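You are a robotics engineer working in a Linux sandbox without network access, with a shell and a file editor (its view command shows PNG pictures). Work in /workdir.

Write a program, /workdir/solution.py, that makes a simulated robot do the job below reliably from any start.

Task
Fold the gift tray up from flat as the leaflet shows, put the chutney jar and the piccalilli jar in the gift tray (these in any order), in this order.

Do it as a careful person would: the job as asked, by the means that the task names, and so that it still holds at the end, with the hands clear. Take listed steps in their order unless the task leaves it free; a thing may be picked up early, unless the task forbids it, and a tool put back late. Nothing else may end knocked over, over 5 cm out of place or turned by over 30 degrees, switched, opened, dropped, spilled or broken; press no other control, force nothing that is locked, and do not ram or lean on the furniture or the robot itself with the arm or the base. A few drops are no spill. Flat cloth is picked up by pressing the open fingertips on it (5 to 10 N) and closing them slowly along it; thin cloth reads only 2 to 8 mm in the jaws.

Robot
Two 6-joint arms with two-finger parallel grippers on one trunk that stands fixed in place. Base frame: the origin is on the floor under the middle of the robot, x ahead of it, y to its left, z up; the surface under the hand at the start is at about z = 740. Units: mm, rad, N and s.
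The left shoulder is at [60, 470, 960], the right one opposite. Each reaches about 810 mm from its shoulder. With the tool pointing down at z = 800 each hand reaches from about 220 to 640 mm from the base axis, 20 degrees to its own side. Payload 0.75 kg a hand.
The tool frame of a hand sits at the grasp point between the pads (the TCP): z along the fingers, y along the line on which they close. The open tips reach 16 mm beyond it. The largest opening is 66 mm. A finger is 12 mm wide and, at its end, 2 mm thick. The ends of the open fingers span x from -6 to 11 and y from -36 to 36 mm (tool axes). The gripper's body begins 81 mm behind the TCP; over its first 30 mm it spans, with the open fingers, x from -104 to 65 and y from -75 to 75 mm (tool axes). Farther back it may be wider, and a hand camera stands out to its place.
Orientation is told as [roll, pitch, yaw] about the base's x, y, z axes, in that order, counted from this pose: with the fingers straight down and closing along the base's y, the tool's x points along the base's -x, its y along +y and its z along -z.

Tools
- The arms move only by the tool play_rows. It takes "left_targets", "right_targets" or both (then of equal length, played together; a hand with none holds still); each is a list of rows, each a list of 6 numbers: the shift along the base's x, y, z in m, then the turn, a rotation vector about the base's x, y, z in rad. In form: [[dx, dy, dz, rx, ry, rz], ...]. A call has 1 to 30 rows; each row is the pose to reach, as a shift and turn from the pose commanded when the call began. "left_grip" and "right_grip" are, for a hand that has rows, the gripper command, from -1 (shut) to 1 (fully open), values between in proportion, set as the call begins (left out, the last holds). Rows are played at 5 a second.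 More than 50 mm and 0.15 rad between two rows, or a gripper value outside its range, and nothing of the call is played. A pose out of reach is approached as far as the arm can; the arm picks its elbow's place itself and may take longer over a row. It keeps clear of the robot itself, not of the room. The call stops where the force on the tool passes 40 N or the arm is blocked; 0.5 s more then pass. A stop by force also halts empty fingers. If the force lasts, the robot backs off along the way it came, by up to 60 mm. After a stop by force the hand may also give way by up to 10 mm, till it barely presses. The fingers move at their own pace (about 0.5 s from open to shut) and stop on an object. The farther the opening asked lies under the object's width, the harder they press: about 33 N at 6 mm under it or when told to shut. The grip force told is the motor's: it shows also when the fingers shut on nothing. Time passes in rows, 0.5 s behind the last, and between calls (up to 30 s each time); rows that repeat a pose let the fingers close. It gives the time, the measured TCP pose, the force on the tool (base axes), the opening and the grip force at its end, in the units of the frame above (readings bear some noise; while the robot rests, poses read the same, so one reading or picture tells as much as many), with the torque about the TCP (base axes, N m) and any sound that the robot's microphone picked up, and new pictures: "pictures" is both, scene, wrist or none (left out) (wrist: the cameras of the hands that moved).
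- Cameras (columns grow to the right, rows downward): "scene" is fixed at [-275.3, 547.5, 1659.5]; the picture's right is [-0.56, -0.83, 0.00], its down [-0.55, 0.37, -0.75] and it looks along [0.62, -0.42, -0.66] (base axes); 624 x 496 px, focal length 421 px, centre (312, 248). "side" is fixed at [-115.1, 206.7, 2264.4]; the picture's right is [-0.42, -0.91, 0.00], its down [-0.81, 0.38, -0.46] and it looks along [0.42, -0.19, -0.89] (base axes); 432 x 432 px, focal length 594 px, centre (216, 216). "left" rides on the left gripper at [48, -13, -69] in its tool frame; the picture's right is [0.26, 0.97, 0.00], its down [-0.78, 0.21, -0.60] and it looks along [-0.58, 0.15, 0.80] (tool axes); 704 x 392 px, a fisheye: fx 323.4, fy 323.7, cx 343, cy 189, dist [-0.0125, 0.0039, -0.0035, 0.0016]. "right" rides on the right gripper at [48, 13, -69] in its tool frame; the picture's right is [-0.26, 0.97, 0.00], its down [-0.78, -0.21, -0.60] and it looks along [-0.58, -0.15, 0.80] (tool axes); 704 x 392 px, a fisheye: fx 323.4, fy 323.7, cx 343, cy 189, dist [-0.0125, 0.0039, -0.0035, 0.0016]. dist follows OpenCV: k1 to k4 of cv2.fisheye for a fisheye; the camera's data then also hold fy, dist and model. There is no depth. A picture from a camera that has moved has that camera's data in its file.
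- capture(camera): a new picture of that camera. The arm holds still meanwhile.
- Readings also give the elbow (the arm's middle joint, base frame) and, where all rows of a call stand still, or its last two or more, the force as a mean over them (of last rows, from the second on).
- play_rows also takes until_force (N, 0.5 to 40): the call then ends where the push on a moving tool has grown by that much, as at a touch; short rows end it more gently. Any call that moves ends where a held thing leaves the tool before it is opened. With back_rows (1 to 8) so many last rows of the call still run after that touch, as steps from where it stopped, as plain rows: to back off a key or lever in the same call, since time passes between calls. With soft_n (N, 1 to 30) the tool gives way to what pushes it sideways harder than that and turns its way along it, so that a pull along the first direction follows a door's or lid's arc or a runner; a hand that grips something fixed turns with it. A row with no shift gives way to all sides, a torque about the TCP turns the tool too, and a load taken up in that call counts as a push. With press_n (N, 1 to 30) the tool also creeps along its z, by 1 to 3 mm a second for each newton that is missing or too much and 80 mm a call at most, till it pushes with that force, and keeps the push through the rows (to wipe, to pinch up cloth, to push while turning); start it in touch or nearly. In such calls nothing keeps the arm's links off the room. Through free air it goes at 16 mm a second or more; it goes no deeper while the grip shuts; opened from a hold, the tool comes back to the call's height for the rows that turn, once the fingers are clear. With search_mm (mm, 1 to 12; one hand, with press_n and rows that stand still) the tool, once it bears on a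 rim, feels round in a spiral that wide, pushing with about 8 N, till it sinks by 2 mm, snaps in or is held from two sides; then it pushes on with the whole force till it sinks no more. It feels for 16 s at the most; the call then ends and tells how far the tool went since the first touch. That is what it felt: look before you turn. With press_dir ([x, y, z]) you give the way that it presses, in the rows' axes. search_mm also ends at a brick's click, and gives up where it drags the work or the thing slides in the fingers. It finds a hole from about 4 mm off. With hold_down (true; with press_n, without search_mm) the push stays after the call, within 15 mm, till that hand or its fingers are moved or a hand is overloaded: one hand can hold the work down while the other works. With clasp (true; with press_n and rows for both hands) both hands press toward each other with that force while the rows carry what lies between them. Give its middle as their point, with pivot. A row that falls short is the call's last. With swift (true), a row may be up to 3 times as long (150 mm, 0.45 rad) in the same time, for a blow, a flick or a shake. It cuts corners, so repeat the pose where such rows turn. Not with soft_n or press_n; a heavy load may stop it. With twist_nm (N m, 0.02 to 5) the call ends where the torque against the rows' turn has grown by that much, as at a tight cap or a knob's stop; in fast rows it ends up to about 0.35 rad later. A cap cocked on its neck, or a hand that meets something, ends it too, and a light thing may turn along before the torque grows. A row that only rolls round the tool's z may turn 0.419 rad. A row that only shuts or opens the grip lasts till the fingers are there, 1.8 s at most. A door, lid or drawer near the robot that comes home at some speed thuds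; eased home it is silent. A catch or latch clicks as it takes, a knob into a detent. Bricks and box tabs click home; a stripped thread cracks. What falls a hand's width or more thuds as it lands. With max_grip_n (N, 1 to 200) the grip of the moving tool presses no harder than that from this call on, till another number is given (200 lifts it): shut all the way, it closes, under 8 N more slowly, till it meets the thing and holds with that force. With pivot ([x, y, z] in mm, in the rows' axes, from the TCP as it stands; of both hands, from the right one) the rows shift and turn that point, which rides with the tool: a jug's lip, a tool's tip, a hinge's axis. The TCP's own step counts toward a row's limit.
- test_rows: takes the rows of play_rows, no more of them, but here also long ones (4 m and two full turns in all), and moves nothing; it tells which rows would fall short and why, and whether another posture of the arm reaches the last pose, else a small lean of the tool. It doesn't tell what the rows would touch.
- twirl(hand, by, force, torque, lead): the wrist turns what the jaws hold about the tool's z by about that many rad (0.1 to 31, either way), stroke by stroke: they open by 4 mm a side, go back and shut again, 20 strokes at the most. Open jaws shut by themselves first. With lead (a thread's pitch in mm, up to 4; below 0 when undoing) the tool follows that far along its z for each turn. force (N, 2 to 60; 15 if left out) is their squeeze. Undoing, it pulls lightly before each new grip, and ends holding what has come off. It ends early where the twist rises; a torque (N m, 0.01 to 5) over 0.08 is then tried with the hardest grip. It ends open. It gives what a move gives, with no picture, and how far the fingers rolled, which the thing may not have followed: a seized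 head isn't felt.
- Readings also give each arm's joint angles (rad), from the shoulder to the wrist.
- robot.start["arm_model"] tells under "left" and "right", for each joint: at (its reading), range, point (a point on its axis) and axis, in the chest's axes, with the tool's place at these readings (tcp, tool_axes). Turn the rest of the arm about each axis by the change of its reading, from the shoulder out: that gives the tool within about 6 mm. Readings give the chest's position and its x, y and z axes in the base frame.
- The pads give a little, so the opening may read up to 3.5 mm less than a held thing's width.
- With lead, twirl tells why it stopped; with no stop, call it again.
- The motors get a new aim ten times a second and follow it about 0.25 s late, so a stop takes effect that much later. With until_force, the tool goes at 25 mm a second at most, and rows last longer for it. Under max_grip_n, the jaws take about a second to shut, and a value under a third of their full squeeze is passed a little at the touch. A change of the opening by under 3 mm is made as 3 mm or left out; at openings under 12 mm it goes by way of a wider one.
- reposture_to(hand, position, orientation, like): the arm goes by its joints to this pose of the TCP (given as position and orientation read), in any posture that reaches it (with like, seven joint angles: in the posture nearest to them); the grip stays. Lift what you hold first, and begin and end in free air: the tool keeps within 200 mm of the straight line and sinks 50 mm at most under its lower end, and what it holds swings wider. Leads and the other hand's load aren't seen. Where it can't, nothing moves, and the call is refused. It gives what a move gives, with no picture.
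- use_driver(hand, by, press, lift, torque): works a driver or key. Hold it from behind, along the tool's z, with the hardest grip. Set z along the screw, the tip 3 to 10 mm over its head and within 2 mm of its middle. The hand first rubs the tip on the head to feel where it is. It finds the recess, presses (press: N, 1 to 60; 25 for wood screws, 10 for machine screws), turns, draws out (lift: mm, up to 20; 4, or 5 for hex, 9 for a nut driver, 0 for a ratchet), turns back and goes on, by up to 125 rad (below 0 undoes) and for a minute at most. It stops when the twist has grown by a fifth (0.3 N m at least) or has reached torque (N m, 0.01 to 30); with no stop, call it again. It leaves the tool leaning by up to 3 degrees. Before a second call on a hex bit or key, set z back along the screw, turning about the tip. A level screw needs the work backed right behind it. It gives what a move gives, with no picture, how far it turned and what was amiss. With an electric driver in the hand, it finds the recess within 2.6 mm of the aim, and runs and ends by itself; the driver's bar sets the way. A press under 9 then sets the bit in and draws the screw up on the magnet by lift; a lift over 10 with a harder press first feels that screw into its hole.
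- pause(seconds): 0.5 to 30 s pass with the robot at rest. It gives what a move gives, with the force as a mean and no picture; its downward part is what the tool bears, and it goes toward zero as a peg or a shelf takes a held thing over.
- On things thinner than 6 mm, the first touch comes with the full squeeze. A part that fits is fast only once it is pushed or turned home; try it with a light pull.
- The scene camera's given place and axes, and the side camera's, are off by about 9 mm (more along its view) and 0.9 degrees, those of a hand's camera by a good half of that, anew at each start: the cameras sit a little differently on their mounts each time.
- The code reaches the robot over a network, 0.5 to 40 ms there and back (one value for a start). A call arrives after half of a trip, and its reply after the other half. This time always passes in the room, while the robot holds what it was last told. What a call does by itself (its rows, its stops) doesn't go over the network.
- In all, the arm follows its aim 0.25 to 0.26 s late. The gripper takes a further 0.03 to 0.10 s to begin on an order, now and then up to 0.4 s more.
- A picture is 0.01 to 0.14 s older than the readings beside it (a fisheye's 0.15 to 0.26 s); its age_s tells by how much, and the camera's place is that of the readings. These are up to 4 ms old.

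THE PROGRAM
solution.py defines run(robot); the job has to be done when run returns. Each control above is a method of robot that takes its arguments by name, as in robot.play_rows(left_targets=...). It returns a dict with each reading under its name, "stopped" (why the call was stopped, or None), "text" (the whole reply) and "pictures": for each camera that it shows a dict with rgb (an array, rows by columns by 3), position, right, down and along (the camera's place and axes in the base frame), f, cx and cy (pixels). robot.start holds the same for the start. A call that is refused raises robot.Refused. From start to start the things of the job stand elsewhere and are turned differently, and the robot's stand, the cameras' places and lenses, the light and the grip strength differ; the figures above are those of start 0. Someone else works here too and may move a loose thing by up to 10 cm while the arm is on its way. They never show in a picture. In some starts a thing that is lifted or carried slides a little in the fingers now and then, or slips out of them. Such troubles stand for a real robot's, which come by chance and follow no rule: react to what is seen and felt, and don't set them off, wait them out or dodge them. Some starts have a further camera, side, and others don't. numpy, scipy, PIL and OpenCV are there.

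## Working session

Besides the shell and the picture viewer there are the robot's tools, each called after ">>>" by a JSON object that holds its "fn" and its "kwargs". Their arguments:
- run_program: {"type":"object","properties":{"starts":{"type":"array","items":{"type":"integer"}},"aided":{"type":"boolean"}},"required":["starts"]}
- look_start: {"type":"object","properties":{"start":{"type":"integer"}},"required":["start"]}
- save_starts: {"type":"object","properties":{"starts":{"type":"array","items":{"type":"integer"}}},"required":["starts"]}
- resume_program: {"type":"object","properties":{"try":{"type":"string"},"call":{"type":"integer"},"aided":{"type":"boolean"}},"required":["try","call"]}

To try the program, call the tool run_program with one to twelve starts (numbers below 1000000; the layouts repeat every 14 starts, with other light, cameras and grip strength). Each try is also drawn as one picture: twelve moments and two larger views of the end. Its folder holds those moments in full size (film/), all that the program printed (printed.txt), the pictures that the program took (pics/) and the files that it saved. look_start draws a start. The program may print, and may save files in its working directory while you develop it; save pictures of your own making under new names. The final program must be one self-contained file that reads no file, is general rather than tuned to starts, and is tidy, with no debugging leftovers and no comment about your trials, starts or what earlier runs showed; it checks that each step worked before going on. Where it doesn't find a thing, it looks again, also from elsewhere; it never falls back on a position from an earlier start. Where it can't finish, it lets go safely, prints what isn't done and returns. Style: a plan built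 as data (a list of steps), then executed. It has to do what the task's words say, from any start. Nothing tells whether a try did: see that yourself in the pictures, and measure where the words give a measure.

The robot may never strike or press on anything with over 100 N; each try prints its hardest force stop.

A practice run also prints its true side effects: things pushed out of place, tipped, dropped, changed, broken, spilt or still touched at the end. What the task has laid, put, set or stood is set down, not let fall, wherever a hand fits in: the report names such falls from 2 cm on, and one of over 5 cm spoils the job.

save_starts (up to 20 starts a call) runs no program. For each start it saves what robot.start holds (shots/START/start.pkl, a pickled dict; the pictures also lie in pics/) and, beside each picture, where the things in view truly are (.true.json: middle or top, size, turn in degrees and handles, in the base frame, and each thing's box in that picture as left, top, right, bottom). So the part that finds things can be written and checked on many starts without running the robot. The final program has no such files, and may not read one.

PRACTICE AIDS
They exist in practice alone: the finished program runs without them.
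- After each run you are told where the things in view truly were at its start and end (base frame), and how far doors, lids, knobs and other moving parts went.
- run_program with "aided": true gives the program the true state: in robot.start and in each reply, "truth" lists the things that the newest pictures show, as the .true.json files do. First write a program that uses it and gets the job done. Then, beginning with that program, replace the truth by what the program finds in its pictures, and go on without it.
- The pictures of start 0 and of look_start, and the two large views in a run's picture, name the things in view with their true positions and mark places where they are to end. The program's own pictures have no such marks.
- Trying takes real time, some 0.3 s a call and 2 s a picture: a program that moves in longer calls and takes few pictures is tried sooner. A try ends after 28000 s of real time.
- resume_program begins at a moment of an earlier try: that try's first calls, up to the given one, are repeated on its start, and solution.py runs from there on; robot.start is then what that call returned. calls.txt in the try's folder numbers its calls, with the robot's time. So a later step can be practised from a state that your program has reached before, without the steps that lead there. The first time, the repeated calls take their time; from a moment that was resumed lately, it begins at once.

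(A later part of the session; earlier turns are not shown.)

```bash
cd /workdir; cat src/[a-k]_*.py > solution.py; python3 -m py_compile solution.py; cp solution.py keep/v049.py; wc solution.py; awk 'length>120' solution.py | head
```

```text
 1602  9382 75587 solution.py
```

```bash
cd /workdir; cat src/a_math.py src/b_vision.py
```

```text
"""Folds the gift tray up from its flat blank and stands the two jars in it.

The hand cameras find the blank and the jars; a model of the blank, matched to its outline, tells
its place and the angle of each crease. The folding follows the leaflet: long walls up, ears in,
ends rolled over the ears till their tabs click into the floor. The steps are listed in PLAN, at
the end of this file. Each is checked by a new look, and repeated if it has not worked.
"""

from collections import namedtuple
from contextlib import contextmanager, suppress
from functools import cached_property
from itertools import product

import cv2
import numpy as np
from scipy.ndimage import map_coordinates
from scipy.optimize import least_squares
from scipy.spatial.transform import Rotation

# ----------------------------------------------------------------------------
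# Poses. Lengths are in mm. A pose is a 4 x 4 matrix. The "hand frame" sits at
# the TCP: y is the line on which the jaws close, z points back along the
# fingers, and it equals the base axes when the orientation reads [0, 0, 0].
# ----------------------------------------------------------------------------

HANDS = ("left", "right")
SIDE = {"left": 1, "right": -1}
OTHER = {"left": "right", "right": "left"}
TABLE = 740.0


def vec(*numbers):
    return np.array(numbers, float)


def unit(v):
    return v / (np.linalg.norm(v, axis=-1, keepdims=True) + 1e-12)


def turn(rotvec):
    return cv2.Rodrigues(np.array(rotvec, float))[0]


def rotvec(matrix):
    return Rotation.from_matrix(matrix).as_rotvec()


def about_y(degrees):
    return turn([0, np.radians(degrees), 0])


def about_z(degrees):
    return turn([0, 0, np.radians(degrees)])


def pose(position=(0, 0, 0), rotation=np.eye(3)):
    matrix = np.eye(4)
    matrix[:3, :3] = rotation
    matrix[:3, 3] = position
    return matrix


def inverse(matrix):
    return pose(-matrix[:3, :3].T @ matrix[:3, 3], matrix[:3, :3].T)


def carry(matrix, points):
    return np.asarray(points, float) @ matrix[:3, :3].T + matrix[:3, 3]


def nudge(six):
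    return pose(six[:3], turn(six[3:6]))


def unnudge(matrix):
    return np.concatenate([matrix[:3, 3], rotvec(matrix[:3, :3])])


def shifted(matrix, *shift):
    return pose(matrix[:3, 3] + shift, matrix[:3, :3])


def heading(matrix):
    return np.degrees(np.arctan2(matrix[1, 0], matrix[0, 0]))


def wrap(degrees, period=360.0):
    return (degrees + period / 2) % period - period / 2


def read_pose(reply, hand):
    rotation = Rotation.from_euler("xyz", reply[hand + "_orientation"]).as_matrix()
    return pose(reply[hand + "_position"], rotation)


# ----------------------------------------------------------------------------
# Pictures
# ----------------------------------------------------------------------------

COARSE = 3  # pixels to a cell of the coarse picture


class View:
    """A hand camera's picture with its fisheye lens, and its pose as the robot gives it."""

    def __init__(self, picture):
        self.rgb = np.asarray(picture["rgb"]).astype(np.float32)
        self.red = self.rgb[..., 0]
        self.pale = (self.rgb[..., 1] + 1) / (self.red + 2)  # low on the red card
        self.tone = np.log(self.rgb + 12)
        self.focal = vec(picture["f"], picture["fy"])
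        self.centre = vec(picture["cx"], picture["cy"])
        self.dist = picture["dist"]
        axes = np.array([picture[k] for k in ("right", "down", "along")], float).T
        self.pose = pose(picture["position"], Rotation.from_matrix(axes).as_matrix())
        self.usable = np.ones(self.red.shape, np.uint8)

    def _bent(self, angle):
        k, a = self.dist, angle * angle
        return angle * (1 + a * (k[0] + a * (k[1] + a * (k[2] + a * k[3]))))

    def project(self, points):
        """Pixels of points given in the camera's axes."""
        radius = np.hypot(points[..., 0], points[..., 1]) + 1e-9
        angle = np.minimum(np.arctan2(radius, points[..., 2]), 1.5)
        return self.centre + self.focal * points[..., :2] * (self._bent(angle) / radius)[..., None]

    def rays(self, pixels):
        """Unit directions, in the camera's axes, of pixels."""
        flat = (np.asarray(pixels, float) - self.centre) / self.focal
        radius = np.linalg.norm(flat, axis=-1, keepdims=True) + 1e-9
        angle = radius.copy()
        for _ in range(4):
            angle += radius - self._bent(angle)
        return np.concatenate([flat / radius * np.sin(angle), np.cos(angle)], -1)

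    @staticmethod
    def sample(image, pixels, order=1):
        return map_coordinates(image, [pixels[..., 1], pixels[..., 0]], order=order, cval=0)

    @cached_property
    def votes(self):
        """A coarse picture: 1 on the card's red, -1 on the ground, 0 where that cannot be told."""
        votes = ((self.pale < 0.46) & (self.red > 35)) * 1.0 - ((self.pale > 0.55) & (self.red > 75))
        return cv2.resize((votes * self.usable).astype(np.float32), None, fx=1 / COARSE, fy=1 / COARSE,
                          interpolation=cv2.INTER_AREA)

    def card_to_ground(self, inner, outer):
        return ((self.sample(self.pale, inner) < 0.46) & (self.sample(self.pale, outer) > 0.55)
                & (self.sample(self.red, inner) > 30) & (self.sample(self.red, outer) > 75)
                & (self.sample(self.usable, outer, 0) > 0))

    def cover(self, points, margin):
        """Marks the convex body with these corners (camera's axes) as hiding the scene."""
        steps = np.linspace(0, 1, 5)[:, None, None, None]
        dense = (points[:, None] * steps + points[None] * (1 - steps)).reshape(-1, 3)
        dense = dense[dense[:, 2] > 5]
        if len(dense) > 2:
            hull = cv2.convexHull(np.clip(self.project(dense), -3000, 3000).astype(np.int32))
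            cv2.fillConvexPoly(self.usable, hull, 0)
            cv2.polylines(self.usable, [hull], True, 0, 2 * margin)


def find_steps(view, image, pixels, normals, reach, accept):
    """Looks along each normal for the best step up in `image`.

    accept(inner, outer) gets the pixels on both sides of each candidate.
    Returns the places of the steps, and which of them were found.
    """
    offsets = np.arange(-reach - 3, reach + 3.01, 0.5)
    line = pixels[:, None] + normals[:, None] * offsets[None, :, None]
    values = view.sample(image, line)
    rise = values[:, 8:-4] - values[:, 4:-8]
    rise = rise * accept(line[:, 2:-10], line[:, 10:-2])
    best = np.argmax(rise * (1 - 0.4 * np.abs(offsets[6:-6]) / reach), axis=1)
    rows = np.arange(len(pixels))
    window = values[rows[:, None], best[:, None] + np.arange(3, 10)]
    slope = np.maximum(np.diff(window, axis=1), 0) ** 2 + 1e-12
    place = offsets[best + 6] + slope @ np.linspace(-1.25, 1.25, 6) / slope.sum(1)
    return pixels + normals * place[:, None], rise[rows, best] > 0


def fit_edges(predict, values, prior, spread, found, normals, scale):
    """Robust least squares: moves the predicted pixels onto the found edges."""
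    values = values.copy()
    for _ in range(4):
        here = predict(values)
        miss = ((here - found) * normals).sum(1)
        slopes = np.stack([((predict(values + 1e-3 * step) - here) * normals).sum(1) * 1e3
                           for step in np.diag(spread)], 1)
        weight = 1 / (1 + (miss / scale) ** 2) / (2 * scale) ** 2
        normal = slopes.T @ (slopes * weight[:, None]) + np.eye(len(values))
        values -= spread * np.linalg.solve(normal, slopes.T @ (miss * weight) + (values - prior) / spread)
    miss = ((predict(values) - found) * normals).sum(1)
    return values, miss, np.linalg.inv(normal) * np.outer(spread, spread)


# ----------------------------------------------------------------------------
# The gripper, in the hand frame. A finger's y counts from its pad outward.
# ----------------------------------------------------------------------------

TIP_NEAR, TIP_FAR = vec(-7.9, 0, -16), vec(1.8, 0, -16)
FINGER_EDGES = [(vec(-7.9, 1.95, -16), vec(-17.6, 22.4, 31.7), 12),
                (TIP_NEAR, TIP_FAR, 6),
                (TIP_FAR, vec(19, 4.7, 31.7), 12)]
FINGER_BLADE = np.array([TIP_NEAR, TIP_FAR, (-7.9, 2, -16), (1.8, 2, -16),
                         (-19, 5, 38), (-19, 25, 38), (27, 7, 55), (27, 28, 55)], float)
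FINGER_HEEL = np.array([(x, y, z) for y in (5.5, 28)
                        for x, z in ((-19, 34), (-29, 42), (-31, 50), (-26, 58), (27, 58))], float)


def on_finger(points, side, opening):
    return (points + vec(0, opening / 2, 0)) * vec(1, side, 1)


def calibrate_mount(view, mount, opening):
    """The pose of a hand camera in the hand frame, from its view of the open fingers."""
    points, along, inside = [], [], []
    for side in (1, -1):
        for start, end, count in FINGER_EDGES:
            for share in np.linspace(0.15, 0.8, count):
                points.append(on_finger(start + share * (end - start), side, opening))
                along.append(unit(end - start) * vec(1, side, 1))
                inside.append(on_finger(vec(-1, 5, 5), side, opening))
    points, along, inside = np.array(points), np.array(along), np.array(inside)

    def seen(values, what):
        return view.project(carry(inverse(mount @ nudge(values)), what))

    def dark_to_bright(inner, outer):
        low, high = view.sample(view.red, inner), view.sample(view.red, outer)
        return (low < 110) & (high > low + 45)

    values, spread = np.zeros(6), vec(7, 7, 7, 0.006, 0.006, 0.006)
    for reach in (45, 30, 16, 8, 4, 3):
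        pixels = seen(values, points)
        normals = unit(seen(values, points + along) - pixels)[:, ::-1] * vec(1, -1)
        normals *= np.sign(((pixels - seen(values, inside)) * normals).sum(1))[:, None]
        found, good = find_steps(view, view.red, pixels, normals, reach, dark_to_bright)
        if good.sum() < 30:
            return None
        values, miss, _ = fit_edges(lambda v: seen(v, points[good]), values, np.zeros(6), spread,
                                    found[good], normals[good], max(0.3, reach / 6))
    return mount @ nudge(values) if (np.abs(miss) < 0.7).sum() >= 50 else None


# ----------------------------------------------------------------------------
# The card. Its frame: origin on the table under the middle of the floor, x
# along the long walls, z up. A panel is named by its kind and by the signs of
# the end (x) and the side (y) where it lies.
# ----------------------------------------------------------------------------

CARD = 2.0
WALL_HINGE, WALL_EDGE, EAR_HINGE = 56.0, 108.0, 83.4
END_HINGE, TOP_HINGE, FLAP_HINGE, FLAP_EDGE = 85.7, 137.8, 142.5, 193.1


def build_panels():
    """name: (parent, point on the crease, its axis, outline when flat)."""
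    def across(*half):
        return list(half) + [(x, -y) for x, y in reversed(half)]

    panels = {"floor": (None, None, None, np.array(across((-END_HINGE, WALL_HINGE), (END_HINGE, WALL_HINGE))))}
    for s in (1, -1):
        wall = [(-EAR_HINGE, WALL_HINGE), (-EAR_HINGE, WALL_EDGE), (EAR_HINGE, WALL_EDGE), (EAR_HINGE, WALL_HINGE)]
        panels["wall", s] = ("floor", vec(0, s * WALL_HINGE, 1), vec(s, 0, 0), np.array(wall) * (1, s))
    for e in (1, -1):
        axis = vec(0, -e, 0)
        ear = [(EAR_HINGE, 58.7), (EAR_HINGE, 106.5), (110.4, 104.8), (135.3, 90.7), (135.3, 62), (132, 58.7)]
        for s in (1, -1):
            panels["ear", e, s] = (("wall", s), vec(e * EAR_HINGE, 0, 1), axis, np.array(ear) * (e, s))
        parent = "floor"
        for kind, near, far in (("end", (END_HINGE, 57.1), (TOP_HINGE, 57.1)),
                                ("top", (TOP_HINGE, 53.9), (FLAP_HINGE, 53.7)),
                                ("flap", (FLAP_HINGE, 53.7), (FLAP_EDGE, 50.9))):
            panels[kind, e] = (parent, vec(e * near[0], 0, 1), axis, np.array(across(near, far)) * (e, 1))
            parent = (kind, e)
    return panels


PANELS = build_panels()
NAMES = list(PANELS)
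CREASES = NAMES[1:]
FLAT = dict.fromkeys(CREASES, 0.0)
SLOTS = [np.array([(79.7, 18.3), (79.7, 41.4), (82.9, 41.4), (82.9, 18.3)]) * (e, s)
         for e in (1, -1) for s in (1, -1)]


def outline_sides(outline):
    """Start, end and outward normal of each side of a convex outline."""
    ends = np.roll(outline, -1, 0)
    normals = unit(ends - outline)[:, ::-1] * (1, -1)
    return outline, ends, normals * np.sign(((outline - outline.mean(0)) * normals).sum(1))[:, None]


def build_edge_points():
    """Points along all edges: panel, place when flat, outward normal, whether on a slot."""
    rows = []
    shapes = [(i, PANELS[name][3], 1) for i, name in enumerate(NAMES)] + [(0, slot, -1) for slot in SLOTS]
    for index, outline, sign in shapes:
        for start, end, normal in zip(*outline_sides(outline)):
            count = int(np.linalg.norm(end - start) / 5.5)
            for share in (np.arange(count) + 1) / (count + 1):
                x, y = start + share * (end - start)
                if not (abs(x) > FLAP_EDGE - 0.1 and 17 < abs(y) < 43):  # not on the tabs
                    rows.append((index, x, y, 1, *(sign * normal), 0, sign < 0))
    rows = np.array(rows, float)
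    return rows[:, 0].astype(int), rows[:, 1:4], rows[:, 4:7], rows[:, 7] > 0


EDGE_PANEL, EDGE_POINT, EDGE_NORMAL, EDGE_IN_SLOT = build_edge_points()
PANEL_SIDES = [outline_sides(PANELS[name][3]) for name in NAMES]
RIMS = [np.concatenate([np.linspace(start, end, int(np.linalg.norm(end - start) / 20) + 1, endpoint=False)
                        for start, end in zip(starts, ends)]) for starts, ends, _ in PANEL_SIDES]
RIM_PANEL = np.repeat(np.arange(len(RIMS)), [len(rim) for rim in RIMS])
RIM_POINT = np.column_stack([np.concatenate(RIMS), np.ones(len(RIM_PANEL))])
RIM_ENDS = np.cumsum([len(rim) for rim in RIMS])[:-1]


def panel_poses(angles):
    """Where each panel goes from its flat place, for crease angles in degrees."""
    poses = {"floor": np.eye(4)}
    for name in CREASES:
        parent, point, axis, _ = PANELS[name]
        rotation = turn(axis * np.radians(angles[name]))
        poses[name] = poses[parent] @ pose(point - rotation @ point, rotation)
    return poses


def ray_hits(poses, rays):
    """Distance along each ray (from the origin) to each panel; inf where it misses."""
    depths = np.full((len(rays), len(NAMES)), np.inf)
    for index, (starts, _, normals) in enumerate(PANEL_SIDES):
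        back = inverse(poses[index])
        origin, way = back[:3, 3], rays @ back[:3, :3].T
        depth = (1 - origin[2]) / (way[:, 2] + 1e-12)
        spot = origin[:2] + way[:, :2] * depth[:, None]
        inside = (spot @ normals.T < (starts * normals).sum(1) + 0.01).all(1) & (depth > 0)
        depths[inside, index] = depth[inside]
    return depths


def panels_seen(view, card, angles):
    """The poses of all panels in the camera's axes."""
    return inverse(view.pose) @ card @ np.array(list(panel_poses(angles).values()))


def on_panels(poses, panels, points):
    return np.einsum("nij,nj->ni", poses[panels, :3, :3], points) + poses[panels, :3, 3]


def moved(card, x, y, degrees):
    return card @ pose((x, y, 0), about_z(degrees))


def overlap(views, card, angles):
    """How much red the card's silhouette would cover in the pictures, less how much ground."""
    poses, total = card @ np.array(list(panel_poses(angles).values())), 0.0
    points = on_panels(poses, RIM_PANEL, RIM_POINT)
    for view in views:
        pixels = (view.project(carry(inverse(view.pose), points)) + 0.5) / COARSE - 0.5
        shape = np.zeros(view.votes.shape, np.uint8)
        for rim in np.split(np.rint(pixels * 8).astype(np.int32), RIM_ENDS):
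            cv2.fillPoly(shape, [rim], 1, shift=3)
        total += float(view.votes[shape > 0].sum())
    return total


def match_roughly(views, card, angles, free, shift):
    """Slides and bends the card, by a search of drawn guesses, till it covers the red best.

    free is {crease: spread in degrees}; shift is the spread of its place in mm.
    """
    prior = vec(0, 0, 0, *[angles[name] for name in free])
    spread = vec(shift, shift, shift / 2, *free.values())

    def state(guess):
        values = prior + spread * guess
        return moved(card, *values[:3]), {**angles, **dict(zip(free, values[3:]))}

    draw = np.random.default_rng(0)
    middle, cloud = np.zeros(len(prior)), np.eye(len(prior))
    for _ in range(16):
        guesses = draw.multivariate_normal(middle, cloud, 30 + int(shift))
        worth = [overlap(views, *state(guess)) - 6 * guess @ guess for guess in guesses]
        best = guesses[np.argsort(worth)[-8:]]
        cloud = 0.5 * cloud + 0.5 * (best - middle).T @ (best - middle) / len(best)
        middle = best.mean(0)
    return state(middle)


class Fit:
    """The card as matched to its outline in pictures: its pose and crease angles, and how well they match."""

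    def __init__(self, views, card, angles, free, shift, play=(1, 1, 0.8, 0.3, 0.3, 0.3), reaches=(16, 10, 6, 4, 2.5)):
        """play is how far each picture may be off by itself: 3 in mm, 3 in degrees (the card's axes)."""
        self.views, self.first, self.given, self.free = views, card, dict(angles), list(free)
        prior = np.concatenate([np.zeros(3), [angles[name] for name in free], np.zeros(6 * len(views))])
        spread = np.concatenate([(shift, shift, shift / 2), list(free.values()),
                                 np.tile([*play[:3], *np.radians(play[3:])], len(views))])
        values, covariance = prior.copy(), np.diag(spread ** 2)
        for reach in reaches:
            sought, kept, edges = [], [], []
            for view, poses in zip(views, self._poses(values)):
                panels, points, pixels, normals = self._outline(view, poses, reach)
                found, good = find_steps(view, view.pale, pixels, normals, reach, view.card_to_ground)
                sought.append(panels)
                kept.append((panels[good], points[good]))
                edges.append(np.hstack([found, normals])[good])
            edges = np.concatenate(edges)
            values, miss, covariance = fit_edges(
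                lambda v: np.concatenate([view.project(on_panels(poses, *these))
                                          for view, poses, these in zip(views, self._poses(v), kept)]),
                values, prior, spread, edges[:, :2], edges[:, 2:], max(0.4, reach / 5))
        self.card, self.angles, self.cards = self._state(values)
        self.count = int((np.abs(miss) < 1.2).sum())
        self.share = self.count / max(sum(map(len, sought)), 1)
        self.covariance = covariance[-6:, -6:]
        self.doubt = dict(zip(self.free, np.sqrt(np.diag(covariance)[3:])))

    def _state(self, values):
        card = moved(self.first, *values[:3])
        plays = values[3 + len(self.free):].reshape(-1, 6)
        return card, {**self.given, **dict(zip(self.free, values[3:]))}, [card @ nudge(play) for play in plays]

    def _poses(self, values):
        _, angles, cards = self._state(values)
        panels = np.array(list(panel_poses(angles).values()))
        return [inverse(view.pose) @ card @ panels for view, card in zip(self.views, cards)]

    @staticmethod
    def _outline(view, poses, reach):
        """The edge points that should show against the ground, with their pixels and normals."""
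        panels = EDGE_PANEL
        middle = on_panels(poses, panels, EDGE_POINT)
        facing = -np.sign((poses[panels, :3, 2] * middle).sum(1))
        points = EDGE_POINT + facing[:, None] * vec(0, 0, 0.45 * CARD)
        placed = on_panels(poses, panels, points)
        pixels = view.project(placed)
        along = view.project(on_panels(poses, panels, points + np.cross(EDGE_NORMAL, (0, 0, 1)))) - pixels
        outward = view.project(on_panels(poses, panels, points + EDGE_NORMAL)) - pixels
        normals = unit(along)[:, ::-1] * (1, -1)
        width = (outward * normals).sum(1)
        normals *= np.sign(width)[:, None]
        beyond = ray_hits(poses, view.rays(view.project(middle) + 2.5 * normals))
        beyond[EDGE_IN_SLOT, 0] = np.inf
        within = ray_hits(poses, view.rays(view.project(middle) - 2.0 * normals))
        keep = np.isinf(beyond).all(1) & np.isfinite(within).any(1) & (placed[:, 2] > 10)
        keep &= ~EDGE_IN_SLOT | ((np.abs(width) > 0.9) & (reach <= 6))
        for shift in (-4, 4):
            probe = pixels + shift * normals
            keep &= view.sample(view.usable, probe, 0) > 0
            keep &= view.sample(view.red, probe) > (75 if shift > 0 else 30)
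        return panels[keep], points[keep], pixels[keep], normals[keep]


def ear_angle(views, cards, angles, ear):
    """The angle at which the ear's rim lies on an edge in the pictures, be it red on red; None if it does at none."""
    chosen = (EDGE_PANEL == NAMES.index(ear)) & (EDGE_NORMAL @ vec(ear[1], ear[2], 0) > 0.5)
    panels, points = EDGE_PANEL[chosen], EDGE_POINT[chosen]
    along = np.cross(EDGE_NORMAL[chosen], (0, 0, 1))
    panels, points, along = (np.concatenate(three) for three in zip(*[(panels, points + step * along, along)
                                                                     for step in (-1.8, 0, 1.8)]))
    choices, worth = np.arange(-24, 130, 1.5), []
    for angle in choices:
        total = 0.0
        for view, card in zip(views, cards):
            poses = panels_seen(view, card, {**angles, ear: angle})
            placed = on_panels(poses, panels, points)
            pixels = view.project(placed)
            normals = unit(view.project(on_panels(poses, panels, points + along)) - pixels)[:, ::-1] * (1, -1)
            reach = np.linalg.norm(placed, axis=1)
            clear = ray_hits(poses, unit(placed)).min(1) > reach - 3
            across = normals * (1.2 + view.focal[0] * CARD / 2 / reach)[:, None]
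            before, on, after = (np.stack([view.sample(view.tone[..., channel], pixels + step * across)
                                           for channel in (0, 1)], 1) for step in (-1, 0, 1))
            contrast = np.linalg.norm(before - on, axis=1) + np.linalg.norm(after - on, axis=1)
            clear &= view.sample(view.usable, pixels, 0) > 0
            total += (clear * (np.minimum(contrast, 1.0) - 0.3)).sum()
        worth.append(total / len(points))
    worth = np.convolve(worth, (0.25, 0.5, 0.25), "same")
    best = np.argmax(worth - np.abs(choices - angles[ear]) / 330)  # other edges can look like the rim
    return choices[best] if worth[best] > 0.1 + 0.1 * len(views) else None


def on_table(x, y, degrees):
    return pose((x, y, TABLE), about_z(degrees))


def search_blank(views):
    """Where the flat blank best matches the red seen on the table: its pose and the match (0 to 1)."""
    cell, corner = 5.0, vec(-100, -600)
    grid = np.stack(np.meshgrid(np.arange(220), np.arange(240)), -1) * cell + corner
    grid = np.concatenate([grid, np.full_like(grid[..., :1], TABLE)], -1)
    votes = np.zeros(grid.shape[:2], np.float32)
    for view in views:
        placed = carry(inverse(view.pose), grid)
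        pixels = view.project(placed)
        known = (view.sample(view.usable, pixels, 0) > 0) & (view.sample(view.red, pixels) > 70)
        known &= placed[..., 2] > 0.3 * np.linalg.norm(placed, axis=-1)
        votes += known * np.where(view.sample(view.pale, pixels) < 0.46, 1, -1)
    votes = np.clip(votes, -1, 1)
    best = (0.0, None)
    for degrees in range(0, 180, 3):
        shape = np.zeros((101, 101), np.uint8)
        for _, _, _, outline in PANELS.values():
            cv2.fillConvexPoly(shape, np.rint(outline @ about_z(degrees)[:2, :2].T / cell + 50).astype(np.int32), 1)
        rim = cv2.dilate(shape, np.ones((17, 17))) - shape
        template = (shape / shape.sum() - rim / rim.sum()).astype(np.float32) / 2
        _, match, _, spot = cv2.minMaxLoc(cv2.matchTemplate(votes, template, cv2.TM_CCORR))
        if match > best[0]:
            best = (match, on_table(*((vec(*spot) + 50) * cell + corner), degrees))
    return best[1], best[0]


# ----------------------------------------------------------------------------
# The jars: 43 mm wide, 45 mm high, under a gold lid
# ----------------------------------------------------------------------------

JAR_RADIUS, JAR_HEIGHT = 21.5, 45.0


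def find_lids(view, low, high, cell):
    """The lids of upright jars between the corners low and high, best first: (x, y, score from 0 to 1)."""
    pad = int(32 / cell)
    xs, ys = (np.arange(a - pad * cell, b + pad * cell, cell) for a, b in zip(low, high))
    grid = np.stack([*np.meshgrid(xs, ys, indexing="ij"), np.full((len(xs), len(ys)), TABLE + JAR_HEIGHT)], -1)
    placed = carry(inverse(view.pose), grid)
    pixels = view.project(placed).astype(np.float32)
    rgb = cv2.remap(cv2.GaussianBlur(view.rgb, (0, 0), 0.8), pixels, None, cv2.INTER_LINEAR)
    known = cv2.remap(view.usable, pixels, None, cv2.INTER_NEAREST) * (rgb[..., 0] > 20)
    known *= view.pose[2, 3] - grid[..., 2] > 0.42 * np.linalg.norm(placed, axis=-1)
    tone = np.log(rgb + 12)
    yellow = tone @ vec(-1, 1.6, -0.6)
    wood = (view.pale > 0.55) & (view.red > 100)
    yellow[rgb[..., 1] < 0.55 * rgb[..., 0]] = np.median(view.tone[wood] @ vec(-1, 1.6, -0.6))
    layers = np.dstack([tone, yellow, known]).astype(np.float32)

    def ring(radius):
        ways = [about_z(degrees)[:2, 0] * radius / cell + pad for degrees in range(0, 360, 15)]
        rows, columns = len(xs) - 2 * pad, len(ys) - 2 * pad
        return np.array([layers[i:i + rows, j:j + columns] for i, j in np.rint(ways).astype(int)])

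    core, inner, outer, around = ring(9), ring(JAR_RADIUS - 2.5), ring(JAR_RADIUS + 2.5), ring(30)
    seen = inner[..., 4] * outer[..., 4]
    step = np.linalg.norm((inner - outer)[..., :4] * (1, 1, 1, 2), axis=-1)
    drift = np.linalg.norm((inner - core)[..., :4] * (1, 1, 1, 2), axis=-1)
    edge = np.sort(seen * (step - 0.5 * drift) / (step + 0.5 * drift + 0.05), axis=0)[3:16].mean(0)
    golden = np.minimum(core[..., 3].mean(0), inner[..., 3].mean(0)) - np.percentile(around[..., 3], 35, axis=0)
    score = edge * np.clip(golden / 0.04, 0, 1) * (core[..., 0].min(0) > np.log(90))
    score *= ((core[..., 0] - core[..., 2]).mean(0) > 0.12) & ((core[..., 0] - core[..., 1]).max(0) < 0.33)
    lids = []
    while len(lids) < 3 and score.max() > 0.1:
        i, j = np.unravel_index(np.argmax(score), score.shape)
        near = np.zeros(score.shape)
        cv2.circle(near, (int(j), int(i)), int(35 / cell), 1, -1)
        weight = near * np.maximum(score - 0.7 * score[i, j], 0)
        lids.append((*np.tensordot(weight, grid[pad:-pad, pad:-pad, :2], 2) / weight.sum(), score[i, j]))
        score = score * (1 - near)
    return lids
```

>>> {"fn": "run_program", "kwargs": {"starts": [126,127,128,129,130,131,132,133,134,135,136,137]}}

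```text
start 126: the program ran to its end; ended at 173 s after 45 calls; force stops 0; side effects: none; picture: runs/049_start126/film.png
truly, at the start (base frame, mm): gift tray middle [451.0, -65.0, 741.0], turned 98.0 degrees; chutney jar middle [680.0, 243.0, 762.0], turned 179.0 degrees; gift tray inside top [447.0, -65.0, 742.0], turned 98.0 degrees; piccalilli jar middle [333.0, -403.0, 762.0], turned -117.0 degrees; gift tray left back ear middle [385.0, -182.0, 741.0], turned to 0.0 degrees (shut 90.0, open 0.0); gift tray left wall top middle [469.0, -204.0, 741.0], turned to -0.0 degrees (shut 90.0, open 0.0); gift tray left outer wall middle [466.0, -176.0, 741.0], turned to 0.0 degrees (shut 90.0, open 0.0); gift tray left inner wall middle [473.0, -232.0, 741.0], turned to -0.0 degrees (shut 90.0, open 0.0); gift tray back wall middle [370.0, -76.0, 741.0], turned to -0.0 degrees (shut 90.0, open 0.0); gift tray left front ear middle [545.0, -161.0, 741.0], turned to -0.0 degrees (shut 90.0, open 0.0); gift tray front wall middle [532.0, -54.0, 741.0], turned to -0.0 degrees (shut 90.0, open 0.0); gift tray right back ear middle [357.0, 32.0, 741.0], turned to -0.0 degrees (shut 90.0, open 0.0); gift tray right outer wall middle [436.0, 46.0, 741.0], turned to 0.0 degrees (shut 90.0, open 0.0); gift tray right wall top middle [433.0, 74.0, 741.0], turned to -0.0 degrees (shut 90.0, open 0.0); gift tray right front ear middle [517.0, 53.0, 741.0], turned to -0.0 degrees (shut 90.0, open 0.0); gift tray right inner wall middle [429.0, 102.0, 741.0], turned to -0.0 degrees (shut 90.0, open 0.0)
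truly, at the end (base frame, mm): gift tray middle [451.0, -65.0, 741.0], turned 98.0 degrees; chutney jar middle [677.0, 298.0, 761.0], turned 171.0 degrees; gift tray inside top [447.0, -65.0, 742.0], turned 98.0 degrees; piccalilli jar middle [333.0, -403.0, 762.0], turned -117.0 degrees; gift tray left back ear middle [385.0, -182.0, 741.0], turned to 0.0 degrees (shut 90.0, open 0.0); gift tray right inner wall middle [429.0, 102.0, 741.0], turned to -0.0 degrees (shut 90.0, open 0.0); gift tray left outer wall middle [466.0, -176.0, 741.0], turned to 0.0 degrees (shut 90.0, open 0.0); gift tray back wall middle [370.0, -76.0, 741.0], turned to -0.0 degrees (shut 90.0, open 0.0); gift tray left wall top middle [469.0, -204.0, 741.0], turned to -0.0 degrees (shut 90.0, open 0.0); gift tray right wall top middle [433.0, 74.0, 741.0], turned to -0.0 degrees (shut 90.0, open 0.0); gift tray left inner wall middle [473.0, -232.0, 741.0], turned to -0.0 degrees (shut 90.0, open 0.0); gift tray right outer wall middle [436.0, 46.0, 741.0], turned to 0.0 degrees (shut 90.0, open 0.0); gift tray right back ear middle [357.0, 32.0, 741.0], turned to -0.0 degrees (shut 90.0, open 0.0); gift tray left front ear middle [545.0, -161.0, 741.0], turned to -0.0 degrees (shut 90.0, open 0.0); gift tray right front ear middle [517.0, 53.0, 741.0], turned to -0.0 degrees (shut 90.0, open 0.0); gift tray front wall middle [532.0, -54.0, 741.0], turned to -0.0 degrees (shut 90.0, open 0.0)
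truly, parts that move: gift tray left back ear turns from 90 (shut) to 0 (open) degrees: 0 at the start, 0 to 0 on the way, 0 at the end; gift tray left wall top turns from 90 (shut) to 0 (open) degrees: -0 at the start, -0 to -0 on the way, -0 at the end; gift tray left outer wall turns from 90 (shut) to 0 (open) degrees: 0 at the start, 0 to 0 on the way, 0 at the end; gift tray left inner wall turns from 90 (shut) to 0 (open) degrees: -0 at the start, -0 to -0 on the way, -0 at the end; gift tray back wall turns from 90 (shut) to 0 (open) degrees: -0 at the start, -0 to -0 on the way, -0 at the end; gift tray left front ear turns from 90 (shut) to 0 (open) degrees: -0 at the start, -0 to -0 on the way, -0 at the end; gift tray front wall turns from 90 (shut) to 0 (open) degrees: -0 at the start, -0 to -0 on the way, -0 at the end; gift tray right back ear turns from 90 (shut) to 0 (open) degrees: -0 at the start, -0 to -0 on the way, -0 at the end
find the flat tray
find the jars
clear the left jar out of the way
  the fingers shut on nothing
clear the left jar out of the way
  a jar is not in sight
clear the left jar out of the way
  a jar is not in sight
clear the left jar out of the way
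  a jar is not in sight
Not done: clear the left jar out of the way; clear the right jar out of the way; turn a long wall to the right hand; lift the edge of the long wall on the right; raise the long wall on the right; turn a long wall to the left hand; lift the edge of the long wall on the left; raise the long wall on the left; turn the tray's ends to the hands; lift the edge of the flap on the right; lift the edge of the flap on the left; fold in the ears on the right; fold in the ears on the left; square the long walls; lift the end on the right; lift the end on the left; roll over and lock the end on the right; roll over and lock the end on the left; put the left jar in the tray; put the right jar in the tray

start 127: the program ran to its end; ended at 591 s after 255 calls; force stops 0; side effects: none; picture: runs/049_start127/film.png
truly, at the start (base frame, mm): gift tray middle [417.0, 4.0, 741.0], turned -123.0 degrees; chutney jar middle [358.0, 240.0, 762.0], turned -173.0 degrees; gift tray inside top [421.0, 2.0, 742.0], turned -123.0 degrees; piccalilli jar middle [450.0, -316.0, 762.0], turned 27.0 degrees; gift tray right inner wall middle [326.0, -137.0, 741.0], turned to -0.0 degrees (shut 90.0, open 0.0); gift tray right back ear middle [426.0, -130.0, 741.0], turned to -0.0 degrees (shut 90.0, open 0.0); gift tray right wall top middle [341.0, -114.0, 741.0], turned to -0.0 degrees (shut 90.0, open 0.0); gift tray right outer wall middle [356.0, -90.0, 741.0], turned to 0.0 degrees (shut 90.0, open 0.0); gift tray right front ear middle [291.0, -43.0, 741.0], turned to -0.0 degrees (shut 90.0, open 0.0); gift tray back wall middle [486.0, -41.0, 741.0], turned to -0.0 degrees (shut 90.0, open 0.0); gift tray front wall middle [348.0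, 49.0, 741.0], turned to -0.0 degrees (shut 90.0, open 0.0); gift tray left front ear middle [409.0, 138.0, 741.0], turned to -0.0 degrees (shut 90.0, open 0.0); gift tray left back ear middle [544.0, 50.0, 741.0], turned to 0.0 degrees (shut 90.0, open 0.0); gift tray left outer wall middle [478.0, 98.0, 741.0], turned to 0.0 degrees (shut 90.0, open 0.0); gift tray left wall top middle [494.0, 121.0, 741.0], turned to -0.0 degrees (shut 90.0, open 0.0); gift tray left inner wall middle [509.0, 145.0, 741.0], turned to -0.0 degrees (shut 90.0, open 0.0)
truly, at the end (base frame, mm): gift tray middle [381.0, -10.0, 741.0], turned 91.0 degrees; chutney jar middle [378.0, 25.0, 764.0], turned 103.0 degrees; gift tray inside top [377.0, -10.0, 742.0], turned 91.0 degrees; piccalilli jar middle [378.0, -44.0, 764.0], turned 112.0 degrees; gift tray left wall top middle [383.0, -93.0, 793.0], turned to 88.8 degrees (shut 90.0, open 0.0); gift tray right wall top middle [380.0, 74.0, 793.0], turned to 89.3 degrees (shut 90.0, open 0.0); gift tray left outer wall middle [383.0, -96.0, 767.0], turned to 89.5 degrees (shut 90.0, open 0.0); gift tray left inner wall middle [383.0, -91.0, 767.0], turned to 91.3 degrees (shut 90.0, open 0.0); gift tray left back ear middle [351.0, -94.0, 766.0], turned to 89.5 degrees (shut 90.0, open 0.0); gift tray left front ear middle [414.0, -93.0, 765.0], turned to 89.5 degrees (shut 90.0, open 0.0); gift tray right outer wall middle [380.0, 76.0, 767.0], turned to 89.5 degrees (shut 90.0, open 0.0); gift tray right inner wall middle [380.0, 72.0, 767.0], turned to 91.1 degrees (shut 90.0, open 0.0); gift tray right front ear middle [412.0, 74.0, 765.0], turned to 89.5 degrees (shut 90.0, open 0.0); gift tray back wall middle [325.0, -11.0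, 767.0], turned to 89.3 degrees (shut 90.0, open 0.0); gift tray front wall middle [437.0, -9.0, 767.0], turned to 89.9 degrees (shut 90.0, open 0.0); leaflet middle [786.0, -158.0, 873.0], turned -104.0 degrees
truly, parts that move: gift tray right inner wall turns from 90 (shut) to 0 (open) degrees: -0 at the start, -0.1 to 105.3 on the way, 91.1 at the end; gift tray right back ear turns from 90 (shut) to 0 (open) degrees: -0 at the start, -27.7 to 159.2 on the way, 89.5 at the end; gift tray right wall top turns from 90 (shut) to 0 (open) degrees: -0 at the start, -0 to 103.1 on the way, 89.3 at the end; gift tray right outer wall turns from 90 (shut) to 0 (open) degrees: 0 at the start, -0.2 to 90.6 on the way, 89.5 at the end; gift tray right front ear turns from 90 (shut) to 0 (open) degrees: -0 at the start, -27.7 to 157.3 on the way, 89.5 at the end; gift tray back wall turns from 90 (shut) to 0 (open) degrees: -0 at the start, -0 to 149.1 on the way, 89.3 at the end; gift tray front wall turns from 90 (shut) to 0 (open) degrees: -0 at the start, -0.1 to 149.9 on the way, 89.9 at the end; gift tray left front ear turns from 90 (shut) to 0 (open) degrees: -0 at the start, -27.7 to 157.6 on the way, 89.5 at the end
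find the flat tray
find the jars
clear the left jar out of the way
clear the right jar out of the way
turn a long wall to the right hand
turn a long wall to the right hand
lift the edge of the long wall on the right
raise the long wall on the right
turn a long wall to the left hand
lift the edge of the long wall on the left
raise the long wall on the left
turn the tray's ends to the hands
lift the edge of the flap on the right
lift the edge of the flap on the right
lift the edge of the flap on the left
fold in the ears on the right
fold in the ears on the left
square the long walls
lift the end on the right
lift the end on the left
roll over and lock the end on the right
roll over and lock the end on the left
put the left jar in the tray
put the right jar in the tray
The tray is folded and holds both jars.

start 128: the program ran to its end; ended at 588 s after 252 calls; force stops 0; side effects: none; picture: runs/049_start128/film.png
truly, at the start (base frame, mm): gift tray middle [474.0, 33.0, 741.0], turned 91.0 degrees; chutney jar middle [283.0, 237.0, 762.0], turned -19.0 degrees; gift tray inside top [470.0, 33.0, 742.0], turned 91.0 degrees; piccalilli jar middle [439.0, -322.0, 762.0], turned -104.0 degrees; gift tray right back ear middle [391.0, 139.0, 741.0], turned to -0.0 degrees (shut 90.0, open 0.0); gift tray right wall top middle [471.0, 174.0, 741.0], turned to -0.0 degrees (shut 90.0, open 0.0); gift tray right inner wall middle [470.0, 201.0, 741.0], turned to -0.0 degrees (shut 90.0, open 0.0); gift tray right outer wall middle [471.0, 145.0, 741.0], turned to 0.0 degrees (shut 90.0, open 0.0); gift tray back wall middle [392.0, 32.0, 741.0], turned to -0.0 degrees (shut 90.0, open 0.0); gift tray right front ear middle [552.0, 143.0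, 741.0], turned to -0.0 degrees (shut 90.0, open 0.0); gift tray left back ear middle [395.0, -76.0, 741.0], turned to 0.0 degrees (shut 90.0, open 0.0); gift tray front wall middle [556.0, 35.0, 741.0], turned to -0.0 degrees (shut 90.0, open 0.0); gift tray left wall top middle [477.0, -107.0, 741.0], turned to -0.0 degrees (shut 90.0, open 0.0); gift tray left outer wall middle [476.0, -79.0, 741.0], turned to 0.0 degrees (shut 90.0, open 0.0); gift tray left inner wall middle [477.0, -135.0, 741.0], turned to -0.0 degrees (shut 90.0, open 0.0); gift tray left front ear middle [556.0, -73.0, 741.0], turned to -0.0 degrees (shut 90.0, open 0.0)
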